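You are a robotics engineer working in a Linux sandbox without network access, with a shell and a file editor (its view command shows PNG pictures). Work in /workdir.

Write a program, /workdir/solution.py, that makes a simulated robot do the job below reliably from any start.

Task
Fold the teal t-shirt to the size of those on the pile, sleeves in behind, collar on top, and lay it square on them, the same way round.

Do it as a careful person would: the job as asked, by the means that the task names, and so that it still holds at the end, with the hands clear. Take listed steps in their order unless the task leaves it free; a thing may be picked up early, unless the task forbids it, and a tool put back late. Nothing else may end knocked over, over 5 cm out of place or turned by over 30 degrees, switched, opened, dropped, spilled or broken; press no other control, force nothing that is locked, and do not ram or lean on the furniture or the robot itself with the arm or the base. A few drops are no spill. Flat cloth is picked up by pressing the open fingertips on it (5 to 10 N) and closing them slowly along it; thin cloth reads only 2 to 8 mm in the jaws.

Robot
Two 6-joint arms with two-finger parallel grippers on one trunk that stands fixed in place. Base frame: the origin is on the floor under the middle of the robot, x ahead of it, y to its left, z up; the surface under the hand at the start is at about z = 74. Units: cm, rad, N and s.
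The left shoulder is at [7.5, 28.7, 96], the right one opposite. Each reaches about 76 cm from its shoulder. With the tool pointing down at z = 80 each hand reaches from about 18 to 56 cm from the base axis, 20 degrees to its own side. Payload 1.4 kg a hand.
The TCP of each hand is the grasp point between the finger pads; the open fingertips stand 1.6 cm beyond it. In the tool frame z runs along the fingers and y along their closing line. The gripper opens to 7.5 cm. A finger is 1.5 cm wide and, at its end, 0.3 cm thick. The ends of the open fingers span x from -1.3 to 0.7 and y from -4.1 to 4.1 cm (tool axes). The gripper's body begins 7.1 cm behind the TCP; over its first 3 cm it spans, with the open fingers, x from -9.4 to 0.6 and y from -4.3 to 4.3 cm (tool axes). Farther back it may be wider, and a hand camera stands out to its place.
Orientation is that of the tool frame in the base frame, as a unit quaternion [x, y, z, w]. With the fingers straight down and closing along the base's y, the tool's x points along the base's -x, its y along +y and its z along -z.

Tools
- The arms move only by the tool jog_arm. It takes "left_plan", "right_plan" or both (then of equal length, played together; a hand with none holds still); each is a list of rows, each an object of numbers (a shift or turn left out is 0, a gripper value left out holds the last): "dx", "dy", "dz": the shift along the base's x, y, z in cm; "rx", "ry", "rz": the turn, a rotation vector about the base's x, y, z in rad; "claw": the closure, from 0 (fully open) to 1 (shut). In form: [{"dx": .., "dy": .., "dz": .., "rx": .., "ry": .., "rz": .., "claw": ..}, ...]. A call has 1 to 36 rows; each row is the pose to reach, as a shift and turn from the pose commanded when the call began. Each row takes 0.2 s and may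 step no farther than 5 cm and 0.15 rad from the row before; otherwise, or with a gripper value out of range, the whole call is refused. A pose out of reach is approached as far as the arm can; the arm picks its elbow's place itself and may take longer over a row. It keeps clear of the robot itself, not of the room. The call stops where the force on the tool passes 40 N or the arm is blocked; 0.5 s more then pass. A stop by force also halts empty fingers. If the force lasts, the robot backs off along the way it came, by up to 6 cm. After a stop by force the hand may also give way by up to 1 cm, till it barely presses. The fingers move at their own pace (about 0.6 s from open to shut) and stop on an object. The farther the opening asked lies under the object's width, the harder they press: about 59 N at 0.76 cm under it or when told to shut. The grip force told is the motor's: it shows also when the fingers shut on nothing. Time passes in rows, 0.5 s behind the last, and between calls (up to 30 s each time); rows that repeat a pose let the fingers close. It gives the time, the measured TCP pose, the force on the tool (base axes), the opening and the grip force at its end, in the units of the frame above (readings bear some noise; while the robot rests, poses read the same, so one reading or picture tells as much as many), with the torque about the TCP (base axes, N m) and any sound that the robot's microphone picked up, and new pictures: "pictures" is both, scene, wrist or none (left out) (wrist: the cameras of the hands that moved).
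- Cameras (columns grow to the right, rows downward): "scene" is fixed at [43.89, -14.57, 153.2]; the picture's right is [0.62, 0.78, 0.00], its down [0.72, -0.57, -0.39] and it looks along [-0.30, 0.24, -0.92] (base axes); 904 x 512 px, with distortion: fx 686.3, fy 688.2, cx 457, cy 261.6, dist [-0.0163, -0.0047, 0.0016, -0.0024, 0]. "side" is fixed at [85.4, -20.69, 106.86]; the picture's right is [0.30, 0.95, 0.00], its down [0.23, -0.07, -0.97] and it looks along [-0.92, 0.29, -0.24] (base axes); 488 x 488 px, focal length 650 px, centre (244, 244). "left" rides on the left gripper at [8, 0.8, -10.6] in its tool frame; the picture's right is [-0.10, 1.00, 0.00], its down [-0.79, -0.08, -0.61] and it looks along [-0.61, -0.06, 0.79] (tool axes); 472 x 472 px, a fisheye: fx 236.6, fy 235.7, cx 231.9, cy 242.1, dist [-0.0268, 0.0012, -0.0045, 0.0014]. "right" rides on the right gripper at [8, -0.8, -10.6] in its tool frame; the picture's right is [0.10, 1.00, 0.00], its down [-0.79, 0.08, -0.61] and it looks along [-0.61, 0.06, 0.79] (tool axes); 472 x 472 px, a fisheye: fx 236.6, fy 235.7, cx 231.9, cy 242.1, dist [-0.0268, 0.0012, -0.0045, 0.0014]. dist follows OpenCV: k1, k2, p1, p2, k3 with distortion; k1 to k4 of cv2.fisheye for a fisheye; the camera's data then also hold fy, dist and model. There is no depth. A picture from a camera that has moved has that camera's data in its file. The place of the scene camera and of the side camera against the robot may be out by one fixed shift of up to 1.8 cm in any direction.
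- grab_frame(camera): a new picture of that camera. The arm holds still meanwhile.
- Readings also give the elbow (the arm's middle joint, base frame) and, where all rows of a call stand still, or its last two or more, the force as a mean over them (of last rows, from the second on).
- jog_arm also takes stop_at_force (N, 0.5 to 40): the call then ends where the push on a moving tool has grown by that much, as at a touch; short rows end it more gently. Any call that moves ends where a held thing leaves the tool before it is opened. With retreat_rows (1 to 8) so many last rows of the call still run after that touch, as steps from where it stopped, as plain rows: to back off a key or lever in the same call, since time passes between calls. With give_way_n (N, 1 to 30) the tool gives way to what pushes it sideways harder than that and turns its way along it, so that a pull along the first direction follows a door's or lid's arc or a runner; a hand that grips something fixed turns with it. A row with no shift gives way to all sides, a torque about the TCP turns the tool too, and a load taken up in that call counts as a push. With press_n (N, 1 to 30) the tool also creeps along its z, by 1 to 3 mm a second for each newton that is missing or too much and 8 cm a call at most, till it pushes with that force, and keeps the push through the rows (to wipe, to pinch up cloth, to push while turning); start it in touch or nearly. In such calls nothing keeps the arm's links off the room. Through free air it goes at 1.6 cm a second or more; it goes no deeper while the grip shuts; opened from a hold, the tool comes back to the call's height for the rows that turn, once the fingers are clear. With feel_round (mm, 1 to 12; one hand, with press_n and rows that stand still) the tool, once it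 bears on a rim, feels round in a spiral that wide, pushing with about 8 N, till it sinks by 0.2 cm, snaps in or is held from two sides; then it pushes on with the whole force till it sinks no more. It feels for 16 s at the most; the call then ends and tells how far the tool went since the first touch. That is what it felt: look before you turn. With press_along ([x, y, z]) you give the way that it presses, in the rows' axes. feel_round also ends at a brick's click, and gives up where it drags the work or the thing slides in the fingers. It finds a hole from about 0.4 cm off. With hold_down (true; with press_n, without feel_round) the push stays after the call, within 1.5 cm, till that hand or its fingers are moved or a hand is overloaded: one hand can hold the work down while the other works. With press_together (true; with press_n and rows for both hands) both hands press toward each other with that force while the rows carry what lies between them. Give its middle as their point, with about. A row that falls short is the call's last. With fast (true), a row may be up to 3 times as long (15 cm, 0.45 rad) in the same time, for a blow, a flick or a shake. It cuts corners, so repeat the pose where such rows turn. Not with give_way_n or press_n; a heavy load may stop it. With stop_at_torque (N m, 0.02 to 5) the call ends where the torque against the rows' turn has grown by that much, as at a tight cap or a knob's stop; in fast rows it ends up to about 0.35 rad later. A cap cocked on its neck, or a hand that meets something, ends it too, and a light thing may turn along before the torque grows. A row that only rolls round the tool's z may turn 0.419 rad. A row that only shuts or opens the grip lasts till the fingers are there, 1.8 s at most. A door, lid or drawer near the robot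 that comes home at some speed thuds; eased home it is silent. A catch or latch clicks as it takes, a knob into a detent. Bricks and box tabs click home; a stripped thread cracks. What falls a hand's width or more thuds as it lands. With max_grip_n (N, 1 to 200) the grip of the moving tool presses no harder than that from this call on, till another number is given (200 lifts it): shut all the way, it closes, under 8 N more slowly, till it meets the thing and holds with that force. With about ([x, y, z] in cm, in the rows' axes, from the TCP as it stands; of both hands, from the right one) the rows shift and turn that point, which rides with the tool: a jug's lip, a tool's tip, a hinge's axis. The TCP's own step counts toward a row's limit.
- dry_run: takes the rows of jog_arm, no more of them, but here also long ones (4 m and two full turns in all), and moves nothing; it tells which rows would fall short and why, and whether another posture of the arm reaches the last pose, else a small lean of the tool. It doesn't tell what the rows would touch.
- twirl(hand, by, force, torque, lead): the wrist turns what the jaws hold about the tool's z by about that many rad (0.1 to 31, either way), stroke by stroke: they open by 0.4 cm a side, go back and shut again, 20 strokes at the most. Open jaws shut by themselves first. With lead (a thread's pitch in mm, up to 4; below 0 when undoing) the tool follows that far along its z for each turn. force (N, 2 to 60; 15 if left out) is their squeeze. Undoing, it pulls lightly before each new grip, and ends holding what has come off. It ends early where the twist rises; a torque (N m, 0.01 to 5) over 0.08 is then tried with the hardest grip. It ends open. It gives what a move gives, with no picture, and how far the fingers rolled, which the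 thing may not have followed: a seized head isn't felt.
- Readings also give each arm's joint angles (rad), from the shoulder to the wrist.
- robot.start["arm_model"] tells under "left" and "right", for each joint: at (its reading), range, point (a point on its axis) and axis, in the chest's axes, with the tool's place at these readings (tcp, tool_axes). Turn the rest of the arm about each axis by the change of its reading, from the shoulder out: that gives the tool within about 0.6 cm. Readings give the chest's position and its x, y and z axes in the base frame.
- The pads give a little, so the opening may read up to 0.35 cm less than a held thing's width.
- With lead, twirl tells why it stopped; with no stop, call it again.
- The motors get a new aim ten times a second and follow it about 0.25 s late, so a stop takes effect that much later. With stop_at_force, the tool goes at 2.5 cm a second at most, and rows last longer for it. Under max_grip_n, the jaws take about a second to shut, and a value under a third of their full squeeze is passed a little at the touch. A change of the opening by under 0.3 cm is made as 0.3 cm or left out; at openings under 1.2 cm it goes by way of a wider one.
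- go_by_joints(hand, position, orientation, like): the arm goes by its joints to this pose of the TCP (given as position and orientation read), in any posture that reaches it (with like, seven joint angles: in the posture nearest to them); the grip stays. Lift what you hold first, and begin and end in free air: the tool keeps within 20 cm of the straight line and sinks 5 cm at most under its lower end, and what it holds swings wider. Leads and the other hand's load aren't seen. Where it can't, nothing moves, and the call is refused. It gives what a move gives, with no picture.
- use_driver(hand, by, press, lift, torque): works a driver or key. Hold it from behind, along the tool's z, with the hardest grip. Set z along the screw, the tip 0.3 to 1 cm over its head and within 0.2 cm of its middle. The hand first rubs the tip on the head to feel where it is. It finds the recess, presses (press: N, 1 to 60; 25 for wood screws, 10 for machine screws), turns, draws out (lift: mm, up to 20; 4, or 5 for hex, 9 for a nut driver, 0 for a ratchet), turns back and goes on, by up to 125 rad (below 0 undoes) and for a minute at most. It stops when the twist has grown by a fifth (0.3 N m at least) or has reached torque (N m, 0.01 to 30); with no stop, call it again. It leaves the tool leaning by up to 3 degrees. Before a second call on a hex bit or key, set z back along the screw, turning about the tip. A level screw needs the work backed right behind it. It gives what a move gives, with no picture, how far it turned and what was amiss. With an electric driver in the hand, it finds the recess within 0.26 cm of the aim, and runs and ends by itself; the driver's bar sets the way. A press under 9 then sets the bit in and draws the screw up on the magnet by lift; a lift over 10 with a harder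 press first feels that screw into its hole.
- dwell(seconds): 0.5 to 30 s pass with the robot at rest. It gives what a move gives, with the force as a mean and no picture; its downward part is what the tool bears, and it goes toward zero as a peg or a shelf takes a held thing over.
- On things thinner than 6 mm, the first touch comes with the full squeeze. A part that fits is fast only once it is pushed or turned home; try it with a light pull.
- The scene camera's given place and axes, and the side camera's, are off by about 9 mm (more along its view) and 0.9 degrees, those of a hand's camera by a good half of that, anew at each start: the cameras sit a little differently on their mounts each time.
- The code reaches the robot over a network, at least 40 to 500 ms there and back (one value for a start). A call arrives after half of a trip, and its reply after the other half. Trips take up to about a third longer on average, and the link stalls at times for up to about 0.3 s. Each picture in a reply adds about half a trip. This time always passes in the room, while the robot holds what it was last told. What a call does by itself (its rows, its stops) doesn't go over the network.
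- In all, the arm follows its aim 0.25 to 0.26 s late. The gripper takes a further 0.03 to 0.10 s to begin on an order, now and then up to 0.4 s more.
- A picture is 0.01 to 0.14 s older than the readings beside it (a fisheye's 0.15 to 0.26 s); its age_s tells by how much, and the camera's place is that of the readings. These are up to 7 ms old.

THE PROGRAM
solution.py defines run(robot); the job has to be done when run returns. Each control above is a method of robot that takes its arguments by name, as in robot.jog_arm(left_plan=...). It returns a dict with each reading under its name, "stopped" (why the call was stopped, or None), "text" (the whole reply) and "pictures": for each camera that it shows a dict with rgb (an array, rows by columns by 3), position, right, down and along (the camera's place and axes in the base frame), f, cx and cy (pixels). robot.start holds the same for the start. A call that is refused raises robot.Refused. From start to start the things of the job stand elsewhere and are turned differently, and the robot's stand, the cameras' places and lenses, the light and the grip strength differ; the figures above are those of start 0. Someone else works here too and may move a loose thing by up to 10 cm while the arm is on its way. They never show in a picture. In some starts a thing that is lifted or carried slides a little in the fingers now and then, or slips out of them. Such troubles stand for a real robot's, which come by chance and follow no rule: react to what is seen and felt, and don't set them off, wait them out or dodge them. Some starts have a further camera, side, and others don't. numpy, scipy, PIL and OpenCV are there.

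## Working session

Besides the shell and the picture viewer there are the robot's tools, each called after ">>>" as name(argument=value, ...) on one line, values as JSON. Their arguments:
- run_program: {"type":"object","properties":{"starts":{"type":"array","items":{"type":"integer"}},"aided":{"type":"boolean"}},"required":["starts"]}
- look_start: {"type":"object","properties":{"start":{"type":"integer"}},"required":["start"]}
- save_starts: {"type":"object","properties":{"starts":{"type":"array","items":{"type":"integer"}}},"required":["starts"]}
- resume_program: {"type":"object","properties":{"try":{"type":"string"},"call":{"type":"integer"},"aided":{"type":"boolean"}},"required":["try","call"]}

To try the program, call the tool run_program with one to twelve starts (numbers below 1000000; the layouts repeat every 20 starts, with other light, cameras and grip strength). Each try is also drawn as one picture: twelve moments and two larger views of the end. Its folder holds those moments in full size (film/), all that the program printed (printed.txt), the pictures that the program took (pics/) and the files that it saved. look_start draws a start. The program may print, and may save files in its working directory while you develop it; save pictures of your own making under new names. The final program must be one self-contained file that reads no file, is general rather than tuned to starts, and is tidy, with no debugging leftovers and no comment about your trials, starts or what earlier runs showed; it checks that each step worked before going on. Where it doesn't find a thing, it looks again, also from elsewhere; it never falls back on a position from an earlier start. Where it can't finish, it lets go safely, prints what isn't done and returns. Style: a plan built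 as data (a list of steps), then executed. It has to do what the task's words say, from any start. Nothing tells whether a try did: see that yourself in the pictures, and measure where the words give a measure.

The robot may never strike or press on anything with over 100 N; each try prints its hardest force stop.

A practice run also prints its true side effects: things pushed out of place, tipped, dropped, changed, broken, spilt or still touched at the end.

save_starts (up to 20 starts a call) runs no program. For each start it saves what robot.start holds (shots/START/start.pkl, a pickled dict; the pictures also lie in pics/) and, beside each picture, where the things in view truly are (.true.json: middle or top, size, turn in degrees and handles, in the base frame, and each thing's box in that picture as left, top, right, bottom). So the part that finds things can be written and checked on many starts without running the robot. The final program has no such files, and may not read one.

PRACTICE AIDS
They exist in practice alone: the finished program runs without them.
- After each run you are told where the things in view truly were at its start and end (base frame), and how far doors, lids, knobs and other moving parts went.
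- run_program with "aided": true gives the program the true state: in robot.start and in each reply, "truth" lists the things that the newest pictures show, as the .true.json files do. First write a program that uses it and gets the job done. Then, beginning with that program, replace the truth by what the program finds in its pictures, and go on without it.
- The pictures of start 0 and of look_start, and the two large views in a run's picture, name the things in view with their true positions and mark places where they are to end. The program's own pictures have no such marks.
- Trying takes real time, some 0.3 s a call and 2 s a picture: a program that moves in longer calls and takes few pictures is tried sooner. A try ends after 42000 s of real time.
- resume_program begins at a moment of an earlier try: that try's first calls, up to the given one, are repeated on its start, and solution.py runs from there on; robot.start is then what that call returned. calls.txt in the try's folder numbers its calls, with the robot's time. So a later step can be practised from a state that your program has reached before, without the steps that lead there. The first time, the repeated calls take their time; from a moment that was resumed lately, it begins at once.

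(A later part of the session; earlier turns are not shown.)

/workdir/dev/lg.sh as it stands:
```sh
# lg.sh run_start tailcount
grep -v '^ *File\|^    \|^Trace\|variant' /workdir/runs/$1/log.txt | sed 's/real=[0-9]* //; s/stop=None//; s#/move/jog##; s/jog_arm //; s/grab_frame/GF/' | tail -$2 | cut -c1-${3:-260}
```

View /workdir/view/f.jpg

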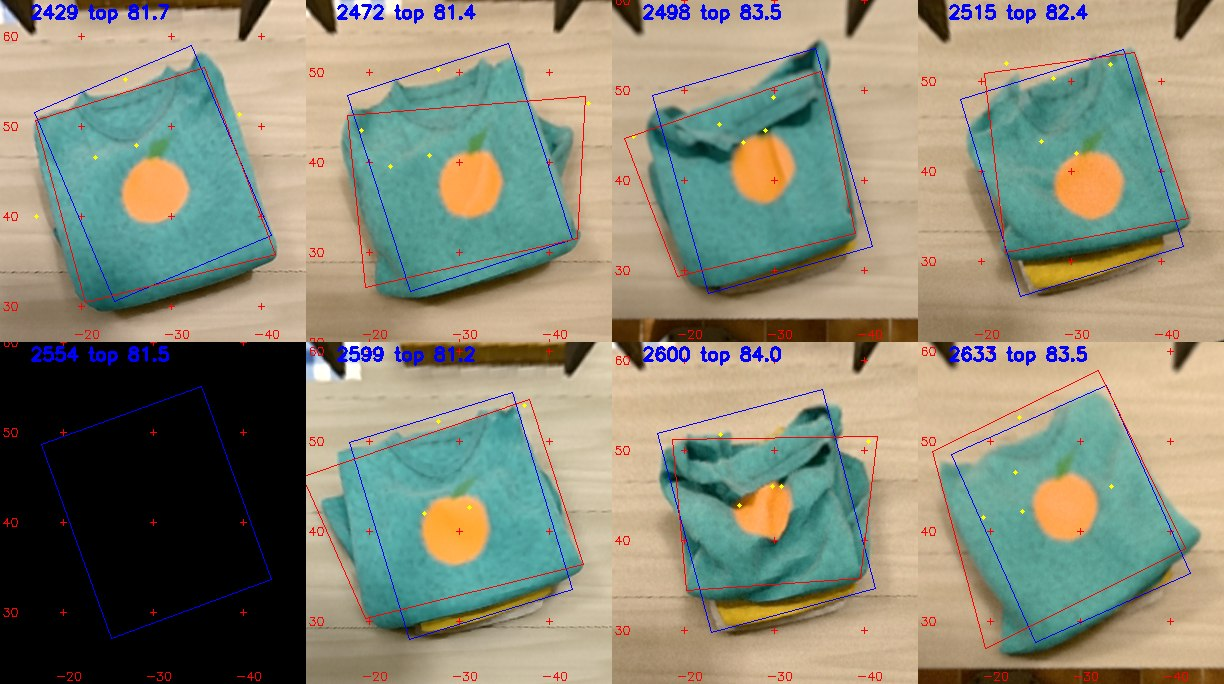

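```bash
cd /workdir; sh dev/lg.sh 019_start2554 42 210 | grep -v miss | head -30; for s in 2404 2456 2565 2522; do echo $s; grep -h "# dry\|# short\|unreach\|# slip\|zfold" runs/019_start$s/log.txt | tail -7 | cut -c1-210; done
```

```text
43 z_fold/go t=89.1  | l n=14 p=[25.07, -27.67, 112.39] F=[0.1, 0.0, 0.1] w=0.36 g=50.5 | r n=14 p=[32.69, -40.13, 107.64] F=[0.1, 1.7, 2.1] w=0.29 g=50.0
  # short {'text': ['left hand out of reach, approached as far as the arm can: row 11 (row 11: the arm would meet the other arm; short by 0.7 cm and 0.0 rad)']}
  # hem {'hem': [[14.85, -11.73], [13.83, 11.97]]}
44 z_fold/go t=92.6  | l n=11 p=[44.0, -19.5, 130.99] F=[-0.5, 2.2, -2.4] w=0.36 g=49.7 | r n=11 p=[51.83, -33.09, 126.66] F=[-3.9, 0.8, -5.2] w=0.29 g=49.9
  # short {'text': ['left hand out of reach, approached as far as the arm can: row 11 (row 11: the arm is stretched; short by 1.1 cm and 0.017 rad)']}
45 z_fold/go t=96.9  | l n=17 p=[25.12, -28.06, 110.76] F=[0.9, -0.3, 1.2] w=0.36 g=49.9 | r n=17 p=[33.59, -40.52, 107.65] F=[0.9, -0.3, 1.5] w=0.29 g=50.1
  # short {'text': ['left hand out of reach, approached as far as the arm can: row 15 (row 15: the arm would meet the other arm; short by 1.4 cm and 0.017 rad)', 'right hand out of reach, approached as far as t
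  # hem {'hem': [[9.22, -12.08], [11.11, 10.66]]}
46 z_fold/go t=100.4  | l n=11 p=[44.29, -19.45, 131.87] F=[-1.5, 2.6, -2.4] w=0.36 g=49.6 | r n=11 p=[52.72, -33.38, 126.81] F=[-2.7, -0.5, -3.0] w=0.29 g=49.2
47 z_fold/go t=102.5  | l n=16 p=[43.8, -19.29, 128.84] F=[0.0, -0.1, -0.7] w=0.36 g=50.0 | r n=16 p=[52.59, -33.11, 124.17] F=[-4.1, 0.9, -5.2] w=0.29 g=49.9
  # short {'text': ['left hand out of reach, approached as far as the arm can: row 4 (row 4: the arm is stretched; short by 2.3 cm and 0.087 rad)']}
  # hem {'hem': [[25.75, -11.25], [28.55, 11.62]]}
48 z_fold/go t=104.2  | l n=2 p=[49.41, -18.2, 122.63] F=[4.8, -5.4, 2.2] w=0.36 g=49.9 | r n=2 p=[55.62, -31.63, 117.71] F=[2.8, -0.5, 2.5] w=0.29 g=50.5
49 z_fold/go t=107.1  | l n=10 p=[57.51, -13.32, 111.09] F=[-2.4, 2.0, -2.7] w=0.36 g=49.7 | r n=10 p=[67.65, -27.02, 108.97] F=[-3.2, 1.6, -1.5] w=0.29 g=50.0
  # short {'text': ['right hand out of reach, approached as far as the arm can: row 8 (row 8: the arm is stretched; short by 1.0 cm and 0.017 rad)']}
50 z_fold/go t=109.1  | l n=8 p=[57.93, -12.48, 109.87] F=[2.2, -1.7, 0.2] w=2.96 g=0.1 | r n=8 p=[67.8, -28.34, 110.42] F=[-1.7, 0.1, -0.9] w=2.98 g=0.1
  # short {'text': ['right hand out of reach, approached as far as the arm can: row 1 (row 1: the arm is stretched; short by 1.9 cm and 0.017 rad)']}
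51 z_fold/look_at_packet/look_at_shirt/survey t=113.6  | l n=16 p=[47.87, 45.59, 109.68] F=[-4.4, -0.4, -3.5] w=7.5 g=0.0 | r n=16 p=[52.58, -24.64, 119.93] F=[2.5, -0.1, 1.8] w=7.5 g=0.0
52 GF z_fold/look_at_packet/look_at_shirt/survey/view t=None 
53 z_fold/look_at_packet/look_at_shirt/survey t=115.7  | l n=3 p=[47.88, 45.33, 109.66] F=[-0.8, 0.9, 1.0] w=7.5 g=0.1 | r n=3 p=[51.52, -31.5, 117.95] F=[3.9, 0.8, 1.2] w=7.5 g=0.0
54 GF z_fold/look_at_packet/look_at_shirt/survey/view t=None 
55 z_fold/look_at_packet/look_at_shirt/survey t=117.9  | l n=4 p=[47.91, 45.35, 109.67] F=[0.2, 0.2, -0.2] w=7.5 g=0.0 | r n=4 p=[55.55, -24.13, 118.23] F=[-1.6, -0.8, -1.5] w=7.5 g=0.1
56 GF z_fold/look_at_packet/look_at_shirt/survey/view t=None 
57 z_fold/look_at_packet/look_at_shirt/survey t=120.5  | l n=6 p=[47.92, 45.34, 109.67] F=[0.1, 0.2, -0.4] w=7.5 g=0.0 | r n=6 p=[47.41, -38.66, 118.17] F=[-0.7, 0.6, -3.2] w=7.5 g=0.0
58 GF z_fold/look_at_packet/look_at_shirt/survey/view t=None 
59 z_fold/look_at_packet/look_at_shirt/survey t=123.4  | l n=6 p=[47.93, 45.34, 109.67] F=[-0.3, -0.1, 0.2] w=7.5 g=0.0 | r n=6 p=[46.83, -16.11, 119.14] F=[-2.2, -1.2, -2.9] w=7.5 g=0.0
60 GF z_fold/look_at_packet/look_at_shirt/survey/view t=None 
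<run_path>.Trouble: it is not in sight
2404
  # dry {'text': "left hand would fall short: row 2, 3, 6, 7 (row 2: the arm would meet the robot's body; short by 5.5 cm and 0.087 rad; no clear posture reaches the last pose from here; it does with the tool t
  # dry {'text': "left hand would fall short: row 2, 3 (row 2: the arm would meet the robot's body; short by 5.5 cm and 0.087 rad; another posture of the arm reaches the last pose)"}
  # dry {'text': "left hand would fall short: row 2, 3 (row 2: the arm would meet the robot's body; short by 5.5 cm and 0.087 rad; another posture of the arm reaches the last pose)"}
  # dry {'text': "left hand would fall short: row 3, 6, 7 (row 3: the arm would meet the robot's body; short by 6.4 cm and 0.087 rad; no clear posture reaches the last pose from here; it does with the tool turn
  # dry {'text': "left hand would fall short: row 3, 6, 7 (row 3: the arm would meet the robot's body; short by 6.4 cm and 0.087 rad; no clear posture reaches the last pose from here; it does with the tool turn
  # dry {'text': "left hand would fall short: row 3, 4, 5 (row 3: the arm would meet the robot's body; short by 6.8 cm and 0.244 rad; another posture of the arm reaches the last pose)"}
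  # dry {'text': "left hand would fall short: row 3, 4, 5 (row 3: the arm would meet the robot's body; short by 6.8 cm and 0.244 rad; another posture of the arm reaches the last pose)"}
2456
  # dry {'text': "left hand would fall short: row 2, 3 (row 2: the arm would meet the robot's body; short by 5.4 cm and 0.07 rad; no clear posture reaches the last pose from here; it does with the tool turned b
  # dry {'text': "left hand would fall short: row 2, 3 (row 2: the arm would meet the robot's body; short by 5.4 cm and 0.07 rad; another posture of the arm reaches the last pose)"}
  # dry {'text': "left hand would fall short: row 2, 3 (row 2: the arm would meet the robot's body; short by 5.4 cm and 0.07 rad; another posture of the arm reaches the last pose)"}
  # dry {'text': "left hand would fall short: row 2, 3 (row 2: the arm would meet the robot's body; short by 2.2 cm and 0.035 rad; no clear posture reaches the last pose from here; it does with the tool turned 
  # dry {'text': "left hand would fall short: row 2, 3 (row 2: the arm would meet the robot's body; short by 2.2 cm and 0.035 rad; no clear posture reaches the last pose from here; it does with the tool turned 
  # dry {'text': "left hand would fall short: row 2, 3 (row 2: the arm would meet the robot's body; short by 2.2 cm and 0.035 rad; another posture of the arm reaches the last pose)"}
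  # dry {'text': "left hand would fall short: row 2, 3 (row 2: the arm would meet the robot's body; short by 2.2 cm and 0.035 rad; another posture of the arm reaches the last pose)"}
2565
  # unreachable {'choice': [[[-55, 18, -55], [25, 40, 30, 0]], [[75], [0, 25, 0, 0]]], 'why': 'the left hand cannot reach [ 42. -16. 120.]'}
  # unreachable {'choice': [[[-55, 18, -55], [40, 55, 45, 45]], [[55], [0, 25, 0, 0]]], 'why': 'the left hand cannot reach [ 42. -16. 120.]'}
  # unreachable {'choice': [[[-55, 18, -55], [40, 55, 45, 45]], [[75], [0, 25, 0, 0]]], 'why': 'the left hand cannot reach [ 42. -16. 120.]'}
  # unreachable {'choice': [[[-75, 22, -75], [25, 40, 30, 0]], [[55], [0, 25, 0, 0]]], 'why': 'the left hand cannot reach [ 42. -16. 120.]'}
  # unreachable {'choice': [[[-75, 22, -75], [25, 40, 30, 0]], [[75], [0, 25, 0, 0]]], 'why': 'the left hand cannot reach [ 42. -16. 120.]'}
  # unreachable {'choice': [[[-75, 22, -75], [40, 55, 45, 45]], [[55], [0, 25, 0, 0]]], 'why': 'the left hand cannot reach [ 42. -16. 120.]'}
  # unreachable {'choice': [[[-75, 22, -75], [40, 55, 45, 45]], [[75], [0, 25, 0, 0]]], 'why': 'the left hand cannot reach [ 42. -16. 120.]'}
2522
  # dry {'text': 'every row is in reach'}
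  # zfold {'start': [[33.93, -13.8], 85.18], 'place': [[29.38, -32.91], 17.0], 'half': 8.75, 'hang': 38.96, 'spots': {'left': [2.63, -8.69], 'right': [2.76, 8.82]}, 'hangs': {'left': 39.22, 'right': 38.71}}
  # dry {'text': 'left hand would fall short: row 6, 7 (row 6: the arm would meet the other arm; short by 3.2 cm and 0.035 rad; another posture of the arm reaches the last pose)\nright hand would fall short: ro
  # dry {'text': 'every row is in reach'}
  # slip {'name': 'left', 'slip': [0.18, 0.25, 0.01], 'doubt': 0.0, 'goal': [25.21, -13.13, 74.3]}
  # slip {'name': 'right', 'slip': [-0.17, -0.09, 0.13], 'doubt': 0.0, 'goal': [42.66, -14.48, 74.3]}
  # short {'text': ['left hand out of reach, approached as far as the arm can: row 7 (row 7: the arm would meet the other arm; short by 2.7 cm and 0.035 rad)', 'right hand out of reach, approached as far as the
```

```bash
cd /workdir; python dev/zp.py 019 z_fold 5 20,52,-21,-2,13,74.8; python dev/zt.py 019 1
```

```text
2429 | l slip [-0.2 -0.3 -0. ] d0.00 z 0.5 0.4 w 0.32 | r slip [-0.3 -0.1  0.1] d0.00 z 0.1 0.1 w 0.43 2
2472 | l slip [ 0.3 -0.  -0. ] d0.00 z 0.7 0.7 w 0.29 | r slip [ 0.  -0.   0.1] d0.00 z 0.1 0.1 w 0.29 2
2498 | l slip [ 0.6  0.4 -0.1] d0.00 z 0.7 0.7 w 0.51 | r slip [ 0.  -0.2  0.2] d0.00 z 0.1 0.1 w 0.32 2
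2515 | l slip [-0.2  0.   0. ] d0.00 z 0.7 0.7 w 0.46 | r slip [ 0.  -0.1  0.1] d0.00 z 0.2 0.2 w 0.34 2
2522 | l slip [0.2 0.3 0. ] d0.00 z 0.6 0.6 w 0.59 | r slip [-0.2 -0.1  0.1] d0.00 z 0.0 0.1 w 0.32 2
2554 | l slip [ 1.2 -0.2  0.1] d0.00 z 0.4 0.3 w 0.38 | r slip [ 0.2 -0.   0. ] d0.00 z 0.2 0.1 w 0.32 2
2599 | l slip [0.2 0.3 0. ] d0.00 z 0.6 0.6 w 0.24 | r slip [0.1 0.  0.2] d0.00 z 0.1 0.1 w 0.26 2
2600 | l slip [0.2 0.  0.1] d0.00 z 0.5 0.5 w 0.53 | r slip [0.2 0.  0. ] d0.00 z -0.0 0.0 w 0.3 2
2633 | l slip [-0.6 -0.2  0. ] d0.00 z -0.1 -0.1 w 0.27 | r slip [ 0.3 -0.   0. ] d0.00 z 0.1 0.1 w 0.34 2
2404 place err [-0.2  0. ] 0 half 8.4 hang 38.7 
2429 place err [-0.2 -0.2] 0 half 8.6 hang 38.9 ['scene', 'right', 'left']
   1 L ( 20.6  -9.9 41.1) R ( 18.8   6.4 42.4) hem ( 28.9  -9.8  6.2) ( 28.2  -0.5  7.2) neck ( 18.2  -0.6 39.8)
2456 place err [-0.4 -0. ] 0 half 8.4 hang 37.6 
2472 place err [-0.2  0. ] 0 half 8.5 hang 39.3 ['scene', 'right', 'left']
   1 L ( 15.5  -9.3 41.6) R ( 14.9   7.4 43.7) hem ( 23.0  -5.9  2.9) ( 21.9   7.0  4.6) neck ( 13.8   1.1 39.8)
2498 place err [-0.3  0.5] 1 half 8.0 hang 39.3 ['scene', 'right', 'left']
   1 L ( 20.1  -8.4 42.5) R ( 20.9   6.5 43.5) hem ( 30.3  -6.9  6.6) ( 28.7   0.2  7.7) neck ( 19.8   0.7 40.3)
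2515 place err [-0.2  0.3] 2 half 8.8 hang 37.3 ['scene', 'right', 'left']
   1 L ( 23.1  -9.5 38.7) R ( 21.5   7.2 41.3) hem ( 32.1  -3.6  5.1) ( 28.3   2.1  6.1) neck ( 18.9   0.7 39.7)
2522 place err [-0.4  0.3] 1 half 8.8 hang 39.0 ['scene', 'right', 'left']
2554 place err [-0.2 -0.2] 0 half 8.1 hang 39.3 ['scene', 'right', 'left']
   1 L ( 16.6  -9.5 44.7) R ( 19.2   5.9 41.8) hem ( 26.5 -11.5  5.4) ( 27.1   5.8  5.8) neck ( 18.7   0.2 39.8)
2565 place err [-0.3 -0.1] 0 half 8.9 hang 39.3 
2599 place err [-0.2  0.3] 1 half 8.9 hang 40.2 ['scene', 'right', 'left']
   1 L ( 21.1  -9.1 42.9) R ( 21.2   7.3 43.5) hem ( 31.6  -8.6  5.6) ( 29.3   8.5  4.5) neck ( 20.6   0.9 40.2)
2600 place err [-0.3  0. ] 0 half 8.4 hang 37.7 ['scene', 'right', 'left']
   1 L ( 14.4  -8.0 40.3) R ( 14.3   6.5 43.7) hem ( 21.7   1.1  4.1) ( 22.2   8.1  4.2) neck ( 12.1   1.3 38.0)
2633 place err [-0.3 -0.2] 0 half 8.5 hang 38.9 ['scene', 'right', 'left']
   1 L ( 18.1  -9.8 42.8) R ( 18.3   6.7 44.1) hem ( 22.6  -8.6  4.2) ( 25.7   9.1  8.4) neck ( 17.8  -0.5 40.2)
```

```bash
cd /workdir; ls; ls src dev; wc -l src/*.py dev/*.py; cat src/a_head.py src/c_arm.py
```

```text
__pycache__
dev
old
pics
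runs
shots
solution.py
src
start0
view
dev:
build.sh
e1.py
e2.py
e3.py
e4.py
e5.py
e6.py
e7.py
e8.py
fake.py
final.py
fit1.py
fit2.py
fit3.py
fit4.py
fit5.py
geo.py
harness.py
hp.py
kin.py
lg.sh
lib.py
load.py
looks.py
manh.py
maps.py
mont.py
notes.py
o1.py
o2.py
ov.py
probe.py
r1.py
seq.py
spy.py
t1.py
t10.py
t2.py
t3.py
t4.py
t5.py
t6.py
t7.py
t8.py
t9.py
tile.py
u1.py
u2.py
u3.py
u4.py
u5.py
u6.py
variants.py
w1.py
w2.py
w3.py
w4.py
w5.py
x1.py
x2.py
x3.py
x4.py
x5.py
x6.py
y1.py
y2.py
y3.py
zp.py
zq.py
zr.py
zs.py
zt.py

src:
a_head.py
b_view.py
c_arm.py
d_shape.py
e_job.py
    55 src/a_head.py
   143 src/b_view.py
   251 src/c_arm.py
   137 src/d_shape.py
   396 src/e_job.py
    15 dev/e1.py
    18 dev/e2.py
    88 dev/e3.py
    37 dev/e4.py
    19 dev/e5.py
    22 dev/e6.py
    64 dev/e7.py
    36 dev/e8.py
    59 dev/fake.py
    17 dev/final.py
    18 dev/fit1.py
    26 dev/fit2.py
    30 dev/fit3.py
    31 dev/fit4.py
    29 dev/fit5.py
    35 dev/geo.py
    67 dev/harness.py
    27 dev/hp.py
    43 dev/kin.py
    93 dev/lib.py
    22 dev/load.py
    13 dev/looks.py
    57 dev/manh.py
    13 dev/maps.py
    20 dev/mont.py
     6 dev/notes.py
    10 dev/o1.py
     8 dev/o2.py
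    13 dev/ov.py
    35 dev/probe.py
    19 dev/r1.py
    14 dev/seq.py
    15 dev/spy.py
    11 dev/t1.py
    14 dev/t10.py
    27 dev/t2.py
    31 dev/t3.py
    19 dev/t4.py
    29 dev/t5.py
    23 dev/t6.py
    17 dev/t7.py
    22 dev/t8.py
    47 dev/t9.py
     9 dev/tile.py
    16 dev/u1.py
    17 dev/u2.py
     9 dev/u3.py
    15 dev/u4.py
    17 dev/u5.py
    17 dev/u6.py
    32 dev/variants.py
    15 dev/w1.py
     9 dev/w2.py
     8 dev/w3.py
    10 dev/w4.py
     7 dev/w5.py
     8 dev/x1.py
     5 dev/x2.py
     9 dev/x3.py
     9 dev/x4.py
    25 dev/x5.py
    10 dev/x6.py
    14 dev/y1.py
    14 dev/y2.py
    12 dev/y3.py
    19 dev/zp.py
    11 dev/zq.py
    16 dev/zr.py
    13 dev/zs.py
    17 dev/zt.py
  2604 total
"""Fold the teal t-shirt and lay it on the pile.

Lengths are in cm in the robot's base frame, angles in degrees unless noted.
"""
import re
from typing import NamedTuple

import cv2
import numpy as np
from scipy.optimize import least_squares
from scipy.spatial import cKDTree
from scipy.spatial.transform import Rotation

HANDS = ("left", "right")
TABLE = 74.0                # height of the table top
OPEN = 7.5                  # widest opening of a gripper
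TIP = 1.6                   # the fingertips stand this far beyond the TCP


class Trouble(Exception):
    """A step did not work."""


class OutOfReach(Trouble):
    """An arm cannot get there."""


def unit(vector):
    return np.asarray(vector, float) / np.linalg.norm(vector)


def at(xy, z):
    return np.array([xy[0], xy[1], z], float)


def bearing(vector):
    return float(np.degrees(np.arctan2(vector[1], vector[0])))


def wrap(angle):
    return (angle + 180) % 360 - 180


def toward(angle):
    return np.array([np.cos(np.radians(angle)), np.sin(np.radians(angle))])


def turn_matrix(vector):
    return cv2.Rodrigues(np.asarray(vector, float))[0]


def turn_vector(matrix):
    return Rotation.from_matrix(matrix).as_rotvec()


# ------------------------------------------------------------------ arms

class Goal(NamedTuple):
    """Where the point between the fingertips is to be, and what the hand does there."""
    tip: np.ndarray
    tool: np.ndarray
    opening: float
    push: float = 0.0       # N, downward

    def moved(self, shift, **changes):
        return self._replace(tip=self.tip + shift, **changes)


def pointing(yaw, lean=0.0, heading=None):
    """The tool's axes. At yaw 0 the fingers close along y; they lean out toward the heading."""
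    hinge = at(toward((yaw if heading is None else heading) - 90), 0)
    return turn_matrix(np.radians(lean) * hinge) @ turn_matrix([0, 0, np.radians(yaw)]) @ np.diag([-1.0, 1, -1])


def between(first, second, part):
    turn = turn_matrix(part * turn_vector(second.tool @ first.tool.T))
    return Goal(first.tip + part * (second.tip - first.tip), turn @ first.tool,
                second.opening, first.push + part * (second.push - first.push))


class Arm:
    """One arm: its kinematics, its joints' friction and what its camera tells of its readings' errors."""

    JOINTS = [0, 1, 3, 4, 5, 6]
    LAG_UP = np.array([0.005, 0.021, 0.014, 0.027, 0.019, 0.02])     # rad that a joint trails its aim
    LAG_DOWN = np.array([0.005, 0.030, 0.021, 0.027, 0.019, 0.02])
    STIFFNESS = np.array([8000, 8000, 8000, 1000, 1000, 1000])       # N cm / rad
    BENT = 1.05                                                      # rad; a straighter elbow is not accurate
    OFF_JOINTS = [0, 3, 4, 5]                                        # whose readings may be off
    ERROR_SPREAD = np.radians([0.4, 3.0, 1.5, 2.5, 0.5, 0.5])        # of these, and of the camera's tilt
    DROOP = 0.04                                                     # rad that the wrist gives under a level tool

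    def __init__(self, name, start):
        self.name = name
        model = {key: np.array(value, float) for key, value in start["arm_model"][name].items()}
        chest, axes = np.array(start["chest position"], float), np.array(start["chest axes"], float)
        self.zero, self.limits = model["at"][self.JOINTS], model["range"][self.JOINTS] + [0.012, -0.012]
        self.limits[2, 0] = 0.36                                     # never a straight elbow
        self.points = chest + model["point"][self.JOINTS] @ axes
        self.axes = np.array([unit(axis) for axis in model["axis"][self.JOINTS] @ axes])
        self.home = chest + model["tcp"] @ axes, Rotation.from_matrix((model["tool_axes"] @ axes).T).as_matrix()
        self.mounts, self.tilts, self.errors, self.zeroed = [], [], np.zeros(6), np.zeros((3, 6))
        self.ahead = self.solve(Goal(at(self.points[0] + [30, 0, 0], TABLE + 10), pointing(0), 0), self.zero)[0]
        self.zeroed = self.forward(self.ahead)[2]
        self.read(start)
        self.rest()

    def read(self, reply):
        self.tcp = np.array(reply[self.name + "_position"], float)
        self.tool = Rotation.from_quat(reply[self.name + "_orientation"]).as_matrix()
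        self.opening = float(reply[self.name + "_grip_width"])
        self.joints = np.array(reply[self.name + "_joint angles"], float)[self.JOINTS]

    def rest(self):
        """Take it that the arm aims at where it stands."""
        self.aim, self.lag = (self.tcp, self.tool), np.zeros(6)
        self.goal = Goal(*self.truly(self.joints)[:2], 0.0 if self.opening < 1 else self.opening)

    def forward(self, joints):
        """The TCP, the tool's axes, and how both go with each joint."""
        turn, shift, points, axes = np.eye(3), np.zeros(3), [], []
        for point, axis, angle in zip(self.points, self.axes, joints - self.zero):
            points.append(turn @ point + shift)
            axes.append(turn @ axis)
            turn = turn @ turn_matrix(axis * angle)
            shift = points[-1] - turn @ point
        tcp = turn @ self.home[0] + shift
        return tcp, turn @ self.home[1], np.cross(axes, tcp - points).T, np.array(axes).T

    def truly(self, joints):
        """As forward, but for the fingertips and with the errors of the readings put right.

        The wrist's errors turn the tool; they also shift it, except where the arm points straight ahead.
        """
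        tcp, tool, moves, turns = self.forward(joints)
        lean = tool[:2, 2] @ unit((tcp - self.points[0])[:2])
        tcp = tcp + (moves - self.zeroed)[:, 3:] @ self.errors[1:4] + moves[:, 3] * self.DROOP * lean
        tool = turn_matrix(turns[:, self.OFF_JOINTS] @ self.errors[:4]) @ tool
        return tcp + TIP * tool[:, 2], tool, moves, turns

    def solve(self, goal, joints):
        """The joint readings at which the hand is truly at the goal, and by how many cm and degrees it misses."""
        low, high = self.limits[:, 0] + self.LAG_DOWN, self.limits[:, 1] - self.LAG_UP
        for _ in range(40):
            tip, tool, moves, turns = self.truly(joints)
            miss = np.r_[goal.tip - tip, 5 * turn_vector(goal.tool @ tool.T)]
            rates = np.vstack([moves, 5 * turns])
            step = np.linalg.solve(rates.T @ rates + 0.3 * np.eye(6), rates.T @ miss)
            rates[:, ((joints <= low) & (step < 0)) | ((joints >= high) & (step > 0))] = 0
            step = np.linalg.solve(rates.T @ rates + 0.3 * np.eye(6), rates.T @ miss)
            joints = np.clip(joints + step * min(1, 0.3 / (np.abs(step).max() + 1e-9)), low, high)
            if np.abs(step).max() < 3e-4:
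                break
        return joints, np.linalg.norm(miss[:3]), np.degrees(np.linalg.norm(miss[3:]) / 5)

    def reachable(self, goal):
        joints, miss, twist = self.solve(goal, self.ahead)
        if miss > 0.2 or twist > 1.5 or joints[2] < 0.7 * self.BENT:
            raise OutOfReach(f"the {self.name} hand cannot reach {np.round(goal.tip)}")
        return goal

    def upright(self, tip, yaw, opening, lean=0):
        """A goal with level fingertips, turned and leaning no more than it takes to reach the place."""
        out = bearing(tip - self.points[0])
        way = np.sign((out - yaw + 180) % 360 - 180)
        for more, turn in sorted(((more, turn) for more in range(0, 41 - lean, 4) for turn in range(0, 41, 10)),
                                 key=lambda pair: pair[0] + 0.8 * pair[1]):
            goal = Goal(tip, pointing(yaw + way * turn, lean + more), opening)
            joints, miss, twist = self.solve(goal, self.ahead)
            if miss < 0.2 and twist < 1.5 and joints[2] > self.BENT:
                return goal
        raise OutOfReach(f"the {self.name} hand cannot reach {np.round(tip)}")

    def leaning(self, tip, yaw, least=0, most=45):
        """A goal for shut fingers, leaning out from the shoulder no more than it takes to reach the place."""
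        out, joints = bearing(tip - self.points[0]), self.ahead
        for lean in range(least, most + 1, 5):
            goal = Goal(tip, pointing(yaw, lean, out), 0.0)
            joints, miss, twist = self.solve(goal, joints)
            if miss < 0.2 and twist < 1.5 and joints[2] > self.BENT - lean / 130:
                return goal
        raise OutOfReach(f"the {self.name} hand cannot reach {np.round(tip)}")

    def aims(self, goals):
        """The poses to command, so that the soft, sticking joints bring the hand through these goals.

        Also gives by how much the joints trail their aim at the end.
        """
        joints, moved, lag, result = self.joints, self.joints, self.lag, []
        for goal in goals:
            joints = self.solve(goal, joints)[0]
            going = np.abs(joints - moved) > 0.003
            lag = np.where(going, np.where(joints > moved, self.LAG_UP, -self.LAG_DOWN), lag)
            moved = np.where(going, joints, moved)
            press = -goal.push * self.forward(joints)[2][2] / self.STIFFNESS
            result.append((*self.forward(np.clip(joints + lag + press, *self.limits.T))[:2], goal.opening))
        return result, lag

    def plan(self, aims):
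        """Aims as the rows of a call."""
        return [dict(zip(("dx", "dy", "dz", "rx", "ry", "rz", "claw"), map(float, (
            *(tcp - self.aim[0]), *turn_vector(tool @ self.aim[1].T), np.clip(1 - opening / OPEN, 0, 1)))))
            for tcp, tool, opening in aims]

    def view(self, picture):
        """The picture with its true pose; it also improves what is known of the arm's errors."""
        view = View(picture, self.tcp, self.tool, self.opening)
        mount = view.mount() if self.opening > 3 else None
        if mount is not None:
            self.mounts.append(mount)
        _, tool, _, turns = self.forward(self.joints)
        rates = np.c_[turns[:, self.OFF_JOINTS], tool[:, :2]]
        self.tilts.append((rates, *view.tilt(np.zeros(3), 3.5)))
        design, seen, doubt = (np.concatenate(part) for part in zip(*self.tilts))
        doubt = np.radians(0.3) + 2 * doubt
        for tolerance in (99, 3, 1.5, 1.5):
            weight = doubt ** -2 / (1 + ((design @ self.errors - seen) / (tolerance * doubt)) ** 2)
            self.errors = np.linalg.solve((design.T * weight) @ design + np.diag(self.ERROR_SPREAD ** -2),
                                          (design.T * weight) @ seen)
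        mount = np.median(self.mounts, 0) if self.mounts else (view.place - view.tcp) @ view.tool
        tip, true_tool = self.truly(self.joints)[:2]
        shift = tip - TIP * true_tool[:, 2] - self.forward(self.joints)[0]
        view.put_right(shift, view.tilt(rates @ self.errors, 0.3)[0], mount)
        return view


class Hands:
    """Moves both arms along paths of goals."""

    def __init__(self, robot):
        self.robot = robot
        self.arms = {name: Arm(name, robot.start) for name in HANDS}

    def __getitem__(self, name):
        return self.arms[name]

    def in_steps(self, paths, last, step, turn):
        """The paths from these goals on, the hands in step, by about so many cm and rad at a time."""
        fine, last = {name: [] for name in paths}, dict(last)
        for goals in zip(*paths.values()):
            count = max(max(np.linalg.norm(goal.tip - last[name].tip) / step,
                            np.linalg.norm(turn_vector(goal.tool @ last[name].tool.T)) / turn, 1)
                        for name, goal in zip(paths, goals))
            count = int(np.ceil(count - 0.05))
            for name, goal in zip(paths, goals):
                fine[name] += [between(last[name], goal, (i + 1) / count) for i in range(count)]
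                last[name] = goal
        return fine

    def move(self, paths, step=3.5, wait=0, **options):
        """Go through the goals of each path, by about `step` cm a row."""
        fine = self.in_steps(paths, {name: self[name].goal for name in paths}, step, 0.115)
        rows = self.rows({name: goals + goals[-1:] * wait for name, goals in fine.items()})
        for first in range(0, len(rows), 36):
            self.jog(rows[first:first + 36], options)
        for name, goals in paths.items():
            self[name].goal = goals[-1]

    def rows(self, paths):
        """Rows of (TCP, tool, opening) for each hand, with no step longer than the robot takes."""
        last, rows, aims = {name: self[name].aim for name in paths}, [], {}
        for name, goals in paths.items():
            aims[name], self[name].lag = self[name].aims(goals)
        for row in zip(*aims.values()):
            steps = {name: (tcp - last[name][0], turn_vector(tool @ last[name][1].T), opening)
                     for name, (tcp, tool, opening) in zip(paths, row)}
            count = 1 + int(max(max(np.linalg.norm(shift) / 4.95, np.linalg.norm(turn) / 0.147)
                                for shift, turn, _ in steps.values()))
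            for part in np.arange(1, count + 1) / count:
                rows.append({name: (last[name][0] + part * shift, turn_matrix(part * turn) @ last[name][1], opening)
                             for name, (shift, turn, opening) in steps.items()})
            last = dict(zip(paths, row))
        return rows

    def jog(self, rows, options):
        plans = {name + "_plan": self[name].plan([row[name] for row in rows]) for name in rows[0]}
        reply = self.robot.jog_arm(**plans, **options)
        for arm in self.arms.values():
            arm.read(reply)
        short = re.findall(r"approached as far as the arm can: row ([^(]*)\(.*?short by ([\d.]+) cm", reply["text"])
        lost = reply["stopped"] or any(str(len(rows)) in re.findall(r"\d+", numbers) for numbers, _ in short)
        if short:
            note("short", text=[line for line in reply["text"].splitlines() if "approached" in line])
        for name in rows[0]:
            self[name].aim = rows[-1][name][:2]
            if lost:
                self[name].rest()
        if reply["stopped"] or any(float(gap) > 2.5 for _, gap in short):
            raise Trouble(f"a move was cut short ({reply['stopped'] or 'out of reach'})")

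    def can_do(self, paths):
        """Whether the arms can go through these goals without meeting each other or the body."""
        fine = self.in_steps(paths, {name: goals[0] for name, goals in paths.items()}, 6.5, 0.4)
        aims = {name: self[name].aims(goals)[0] for name, goals in fine.items()}
        for first in range(0, min(map(len, aims.values())), 36):
            text = self.robot.dry_run(**{name + "_plan": self[name].plan(aims[name][first:first + 36])
                                         for name in paths})["text"]
            note("dry", text=text[:200])
            if "fall short" in text:
                return False
        return True

    def view(self, name):
        return self[name].view(self.robot.grab_frame(camera=name)["pictures"][name])
```

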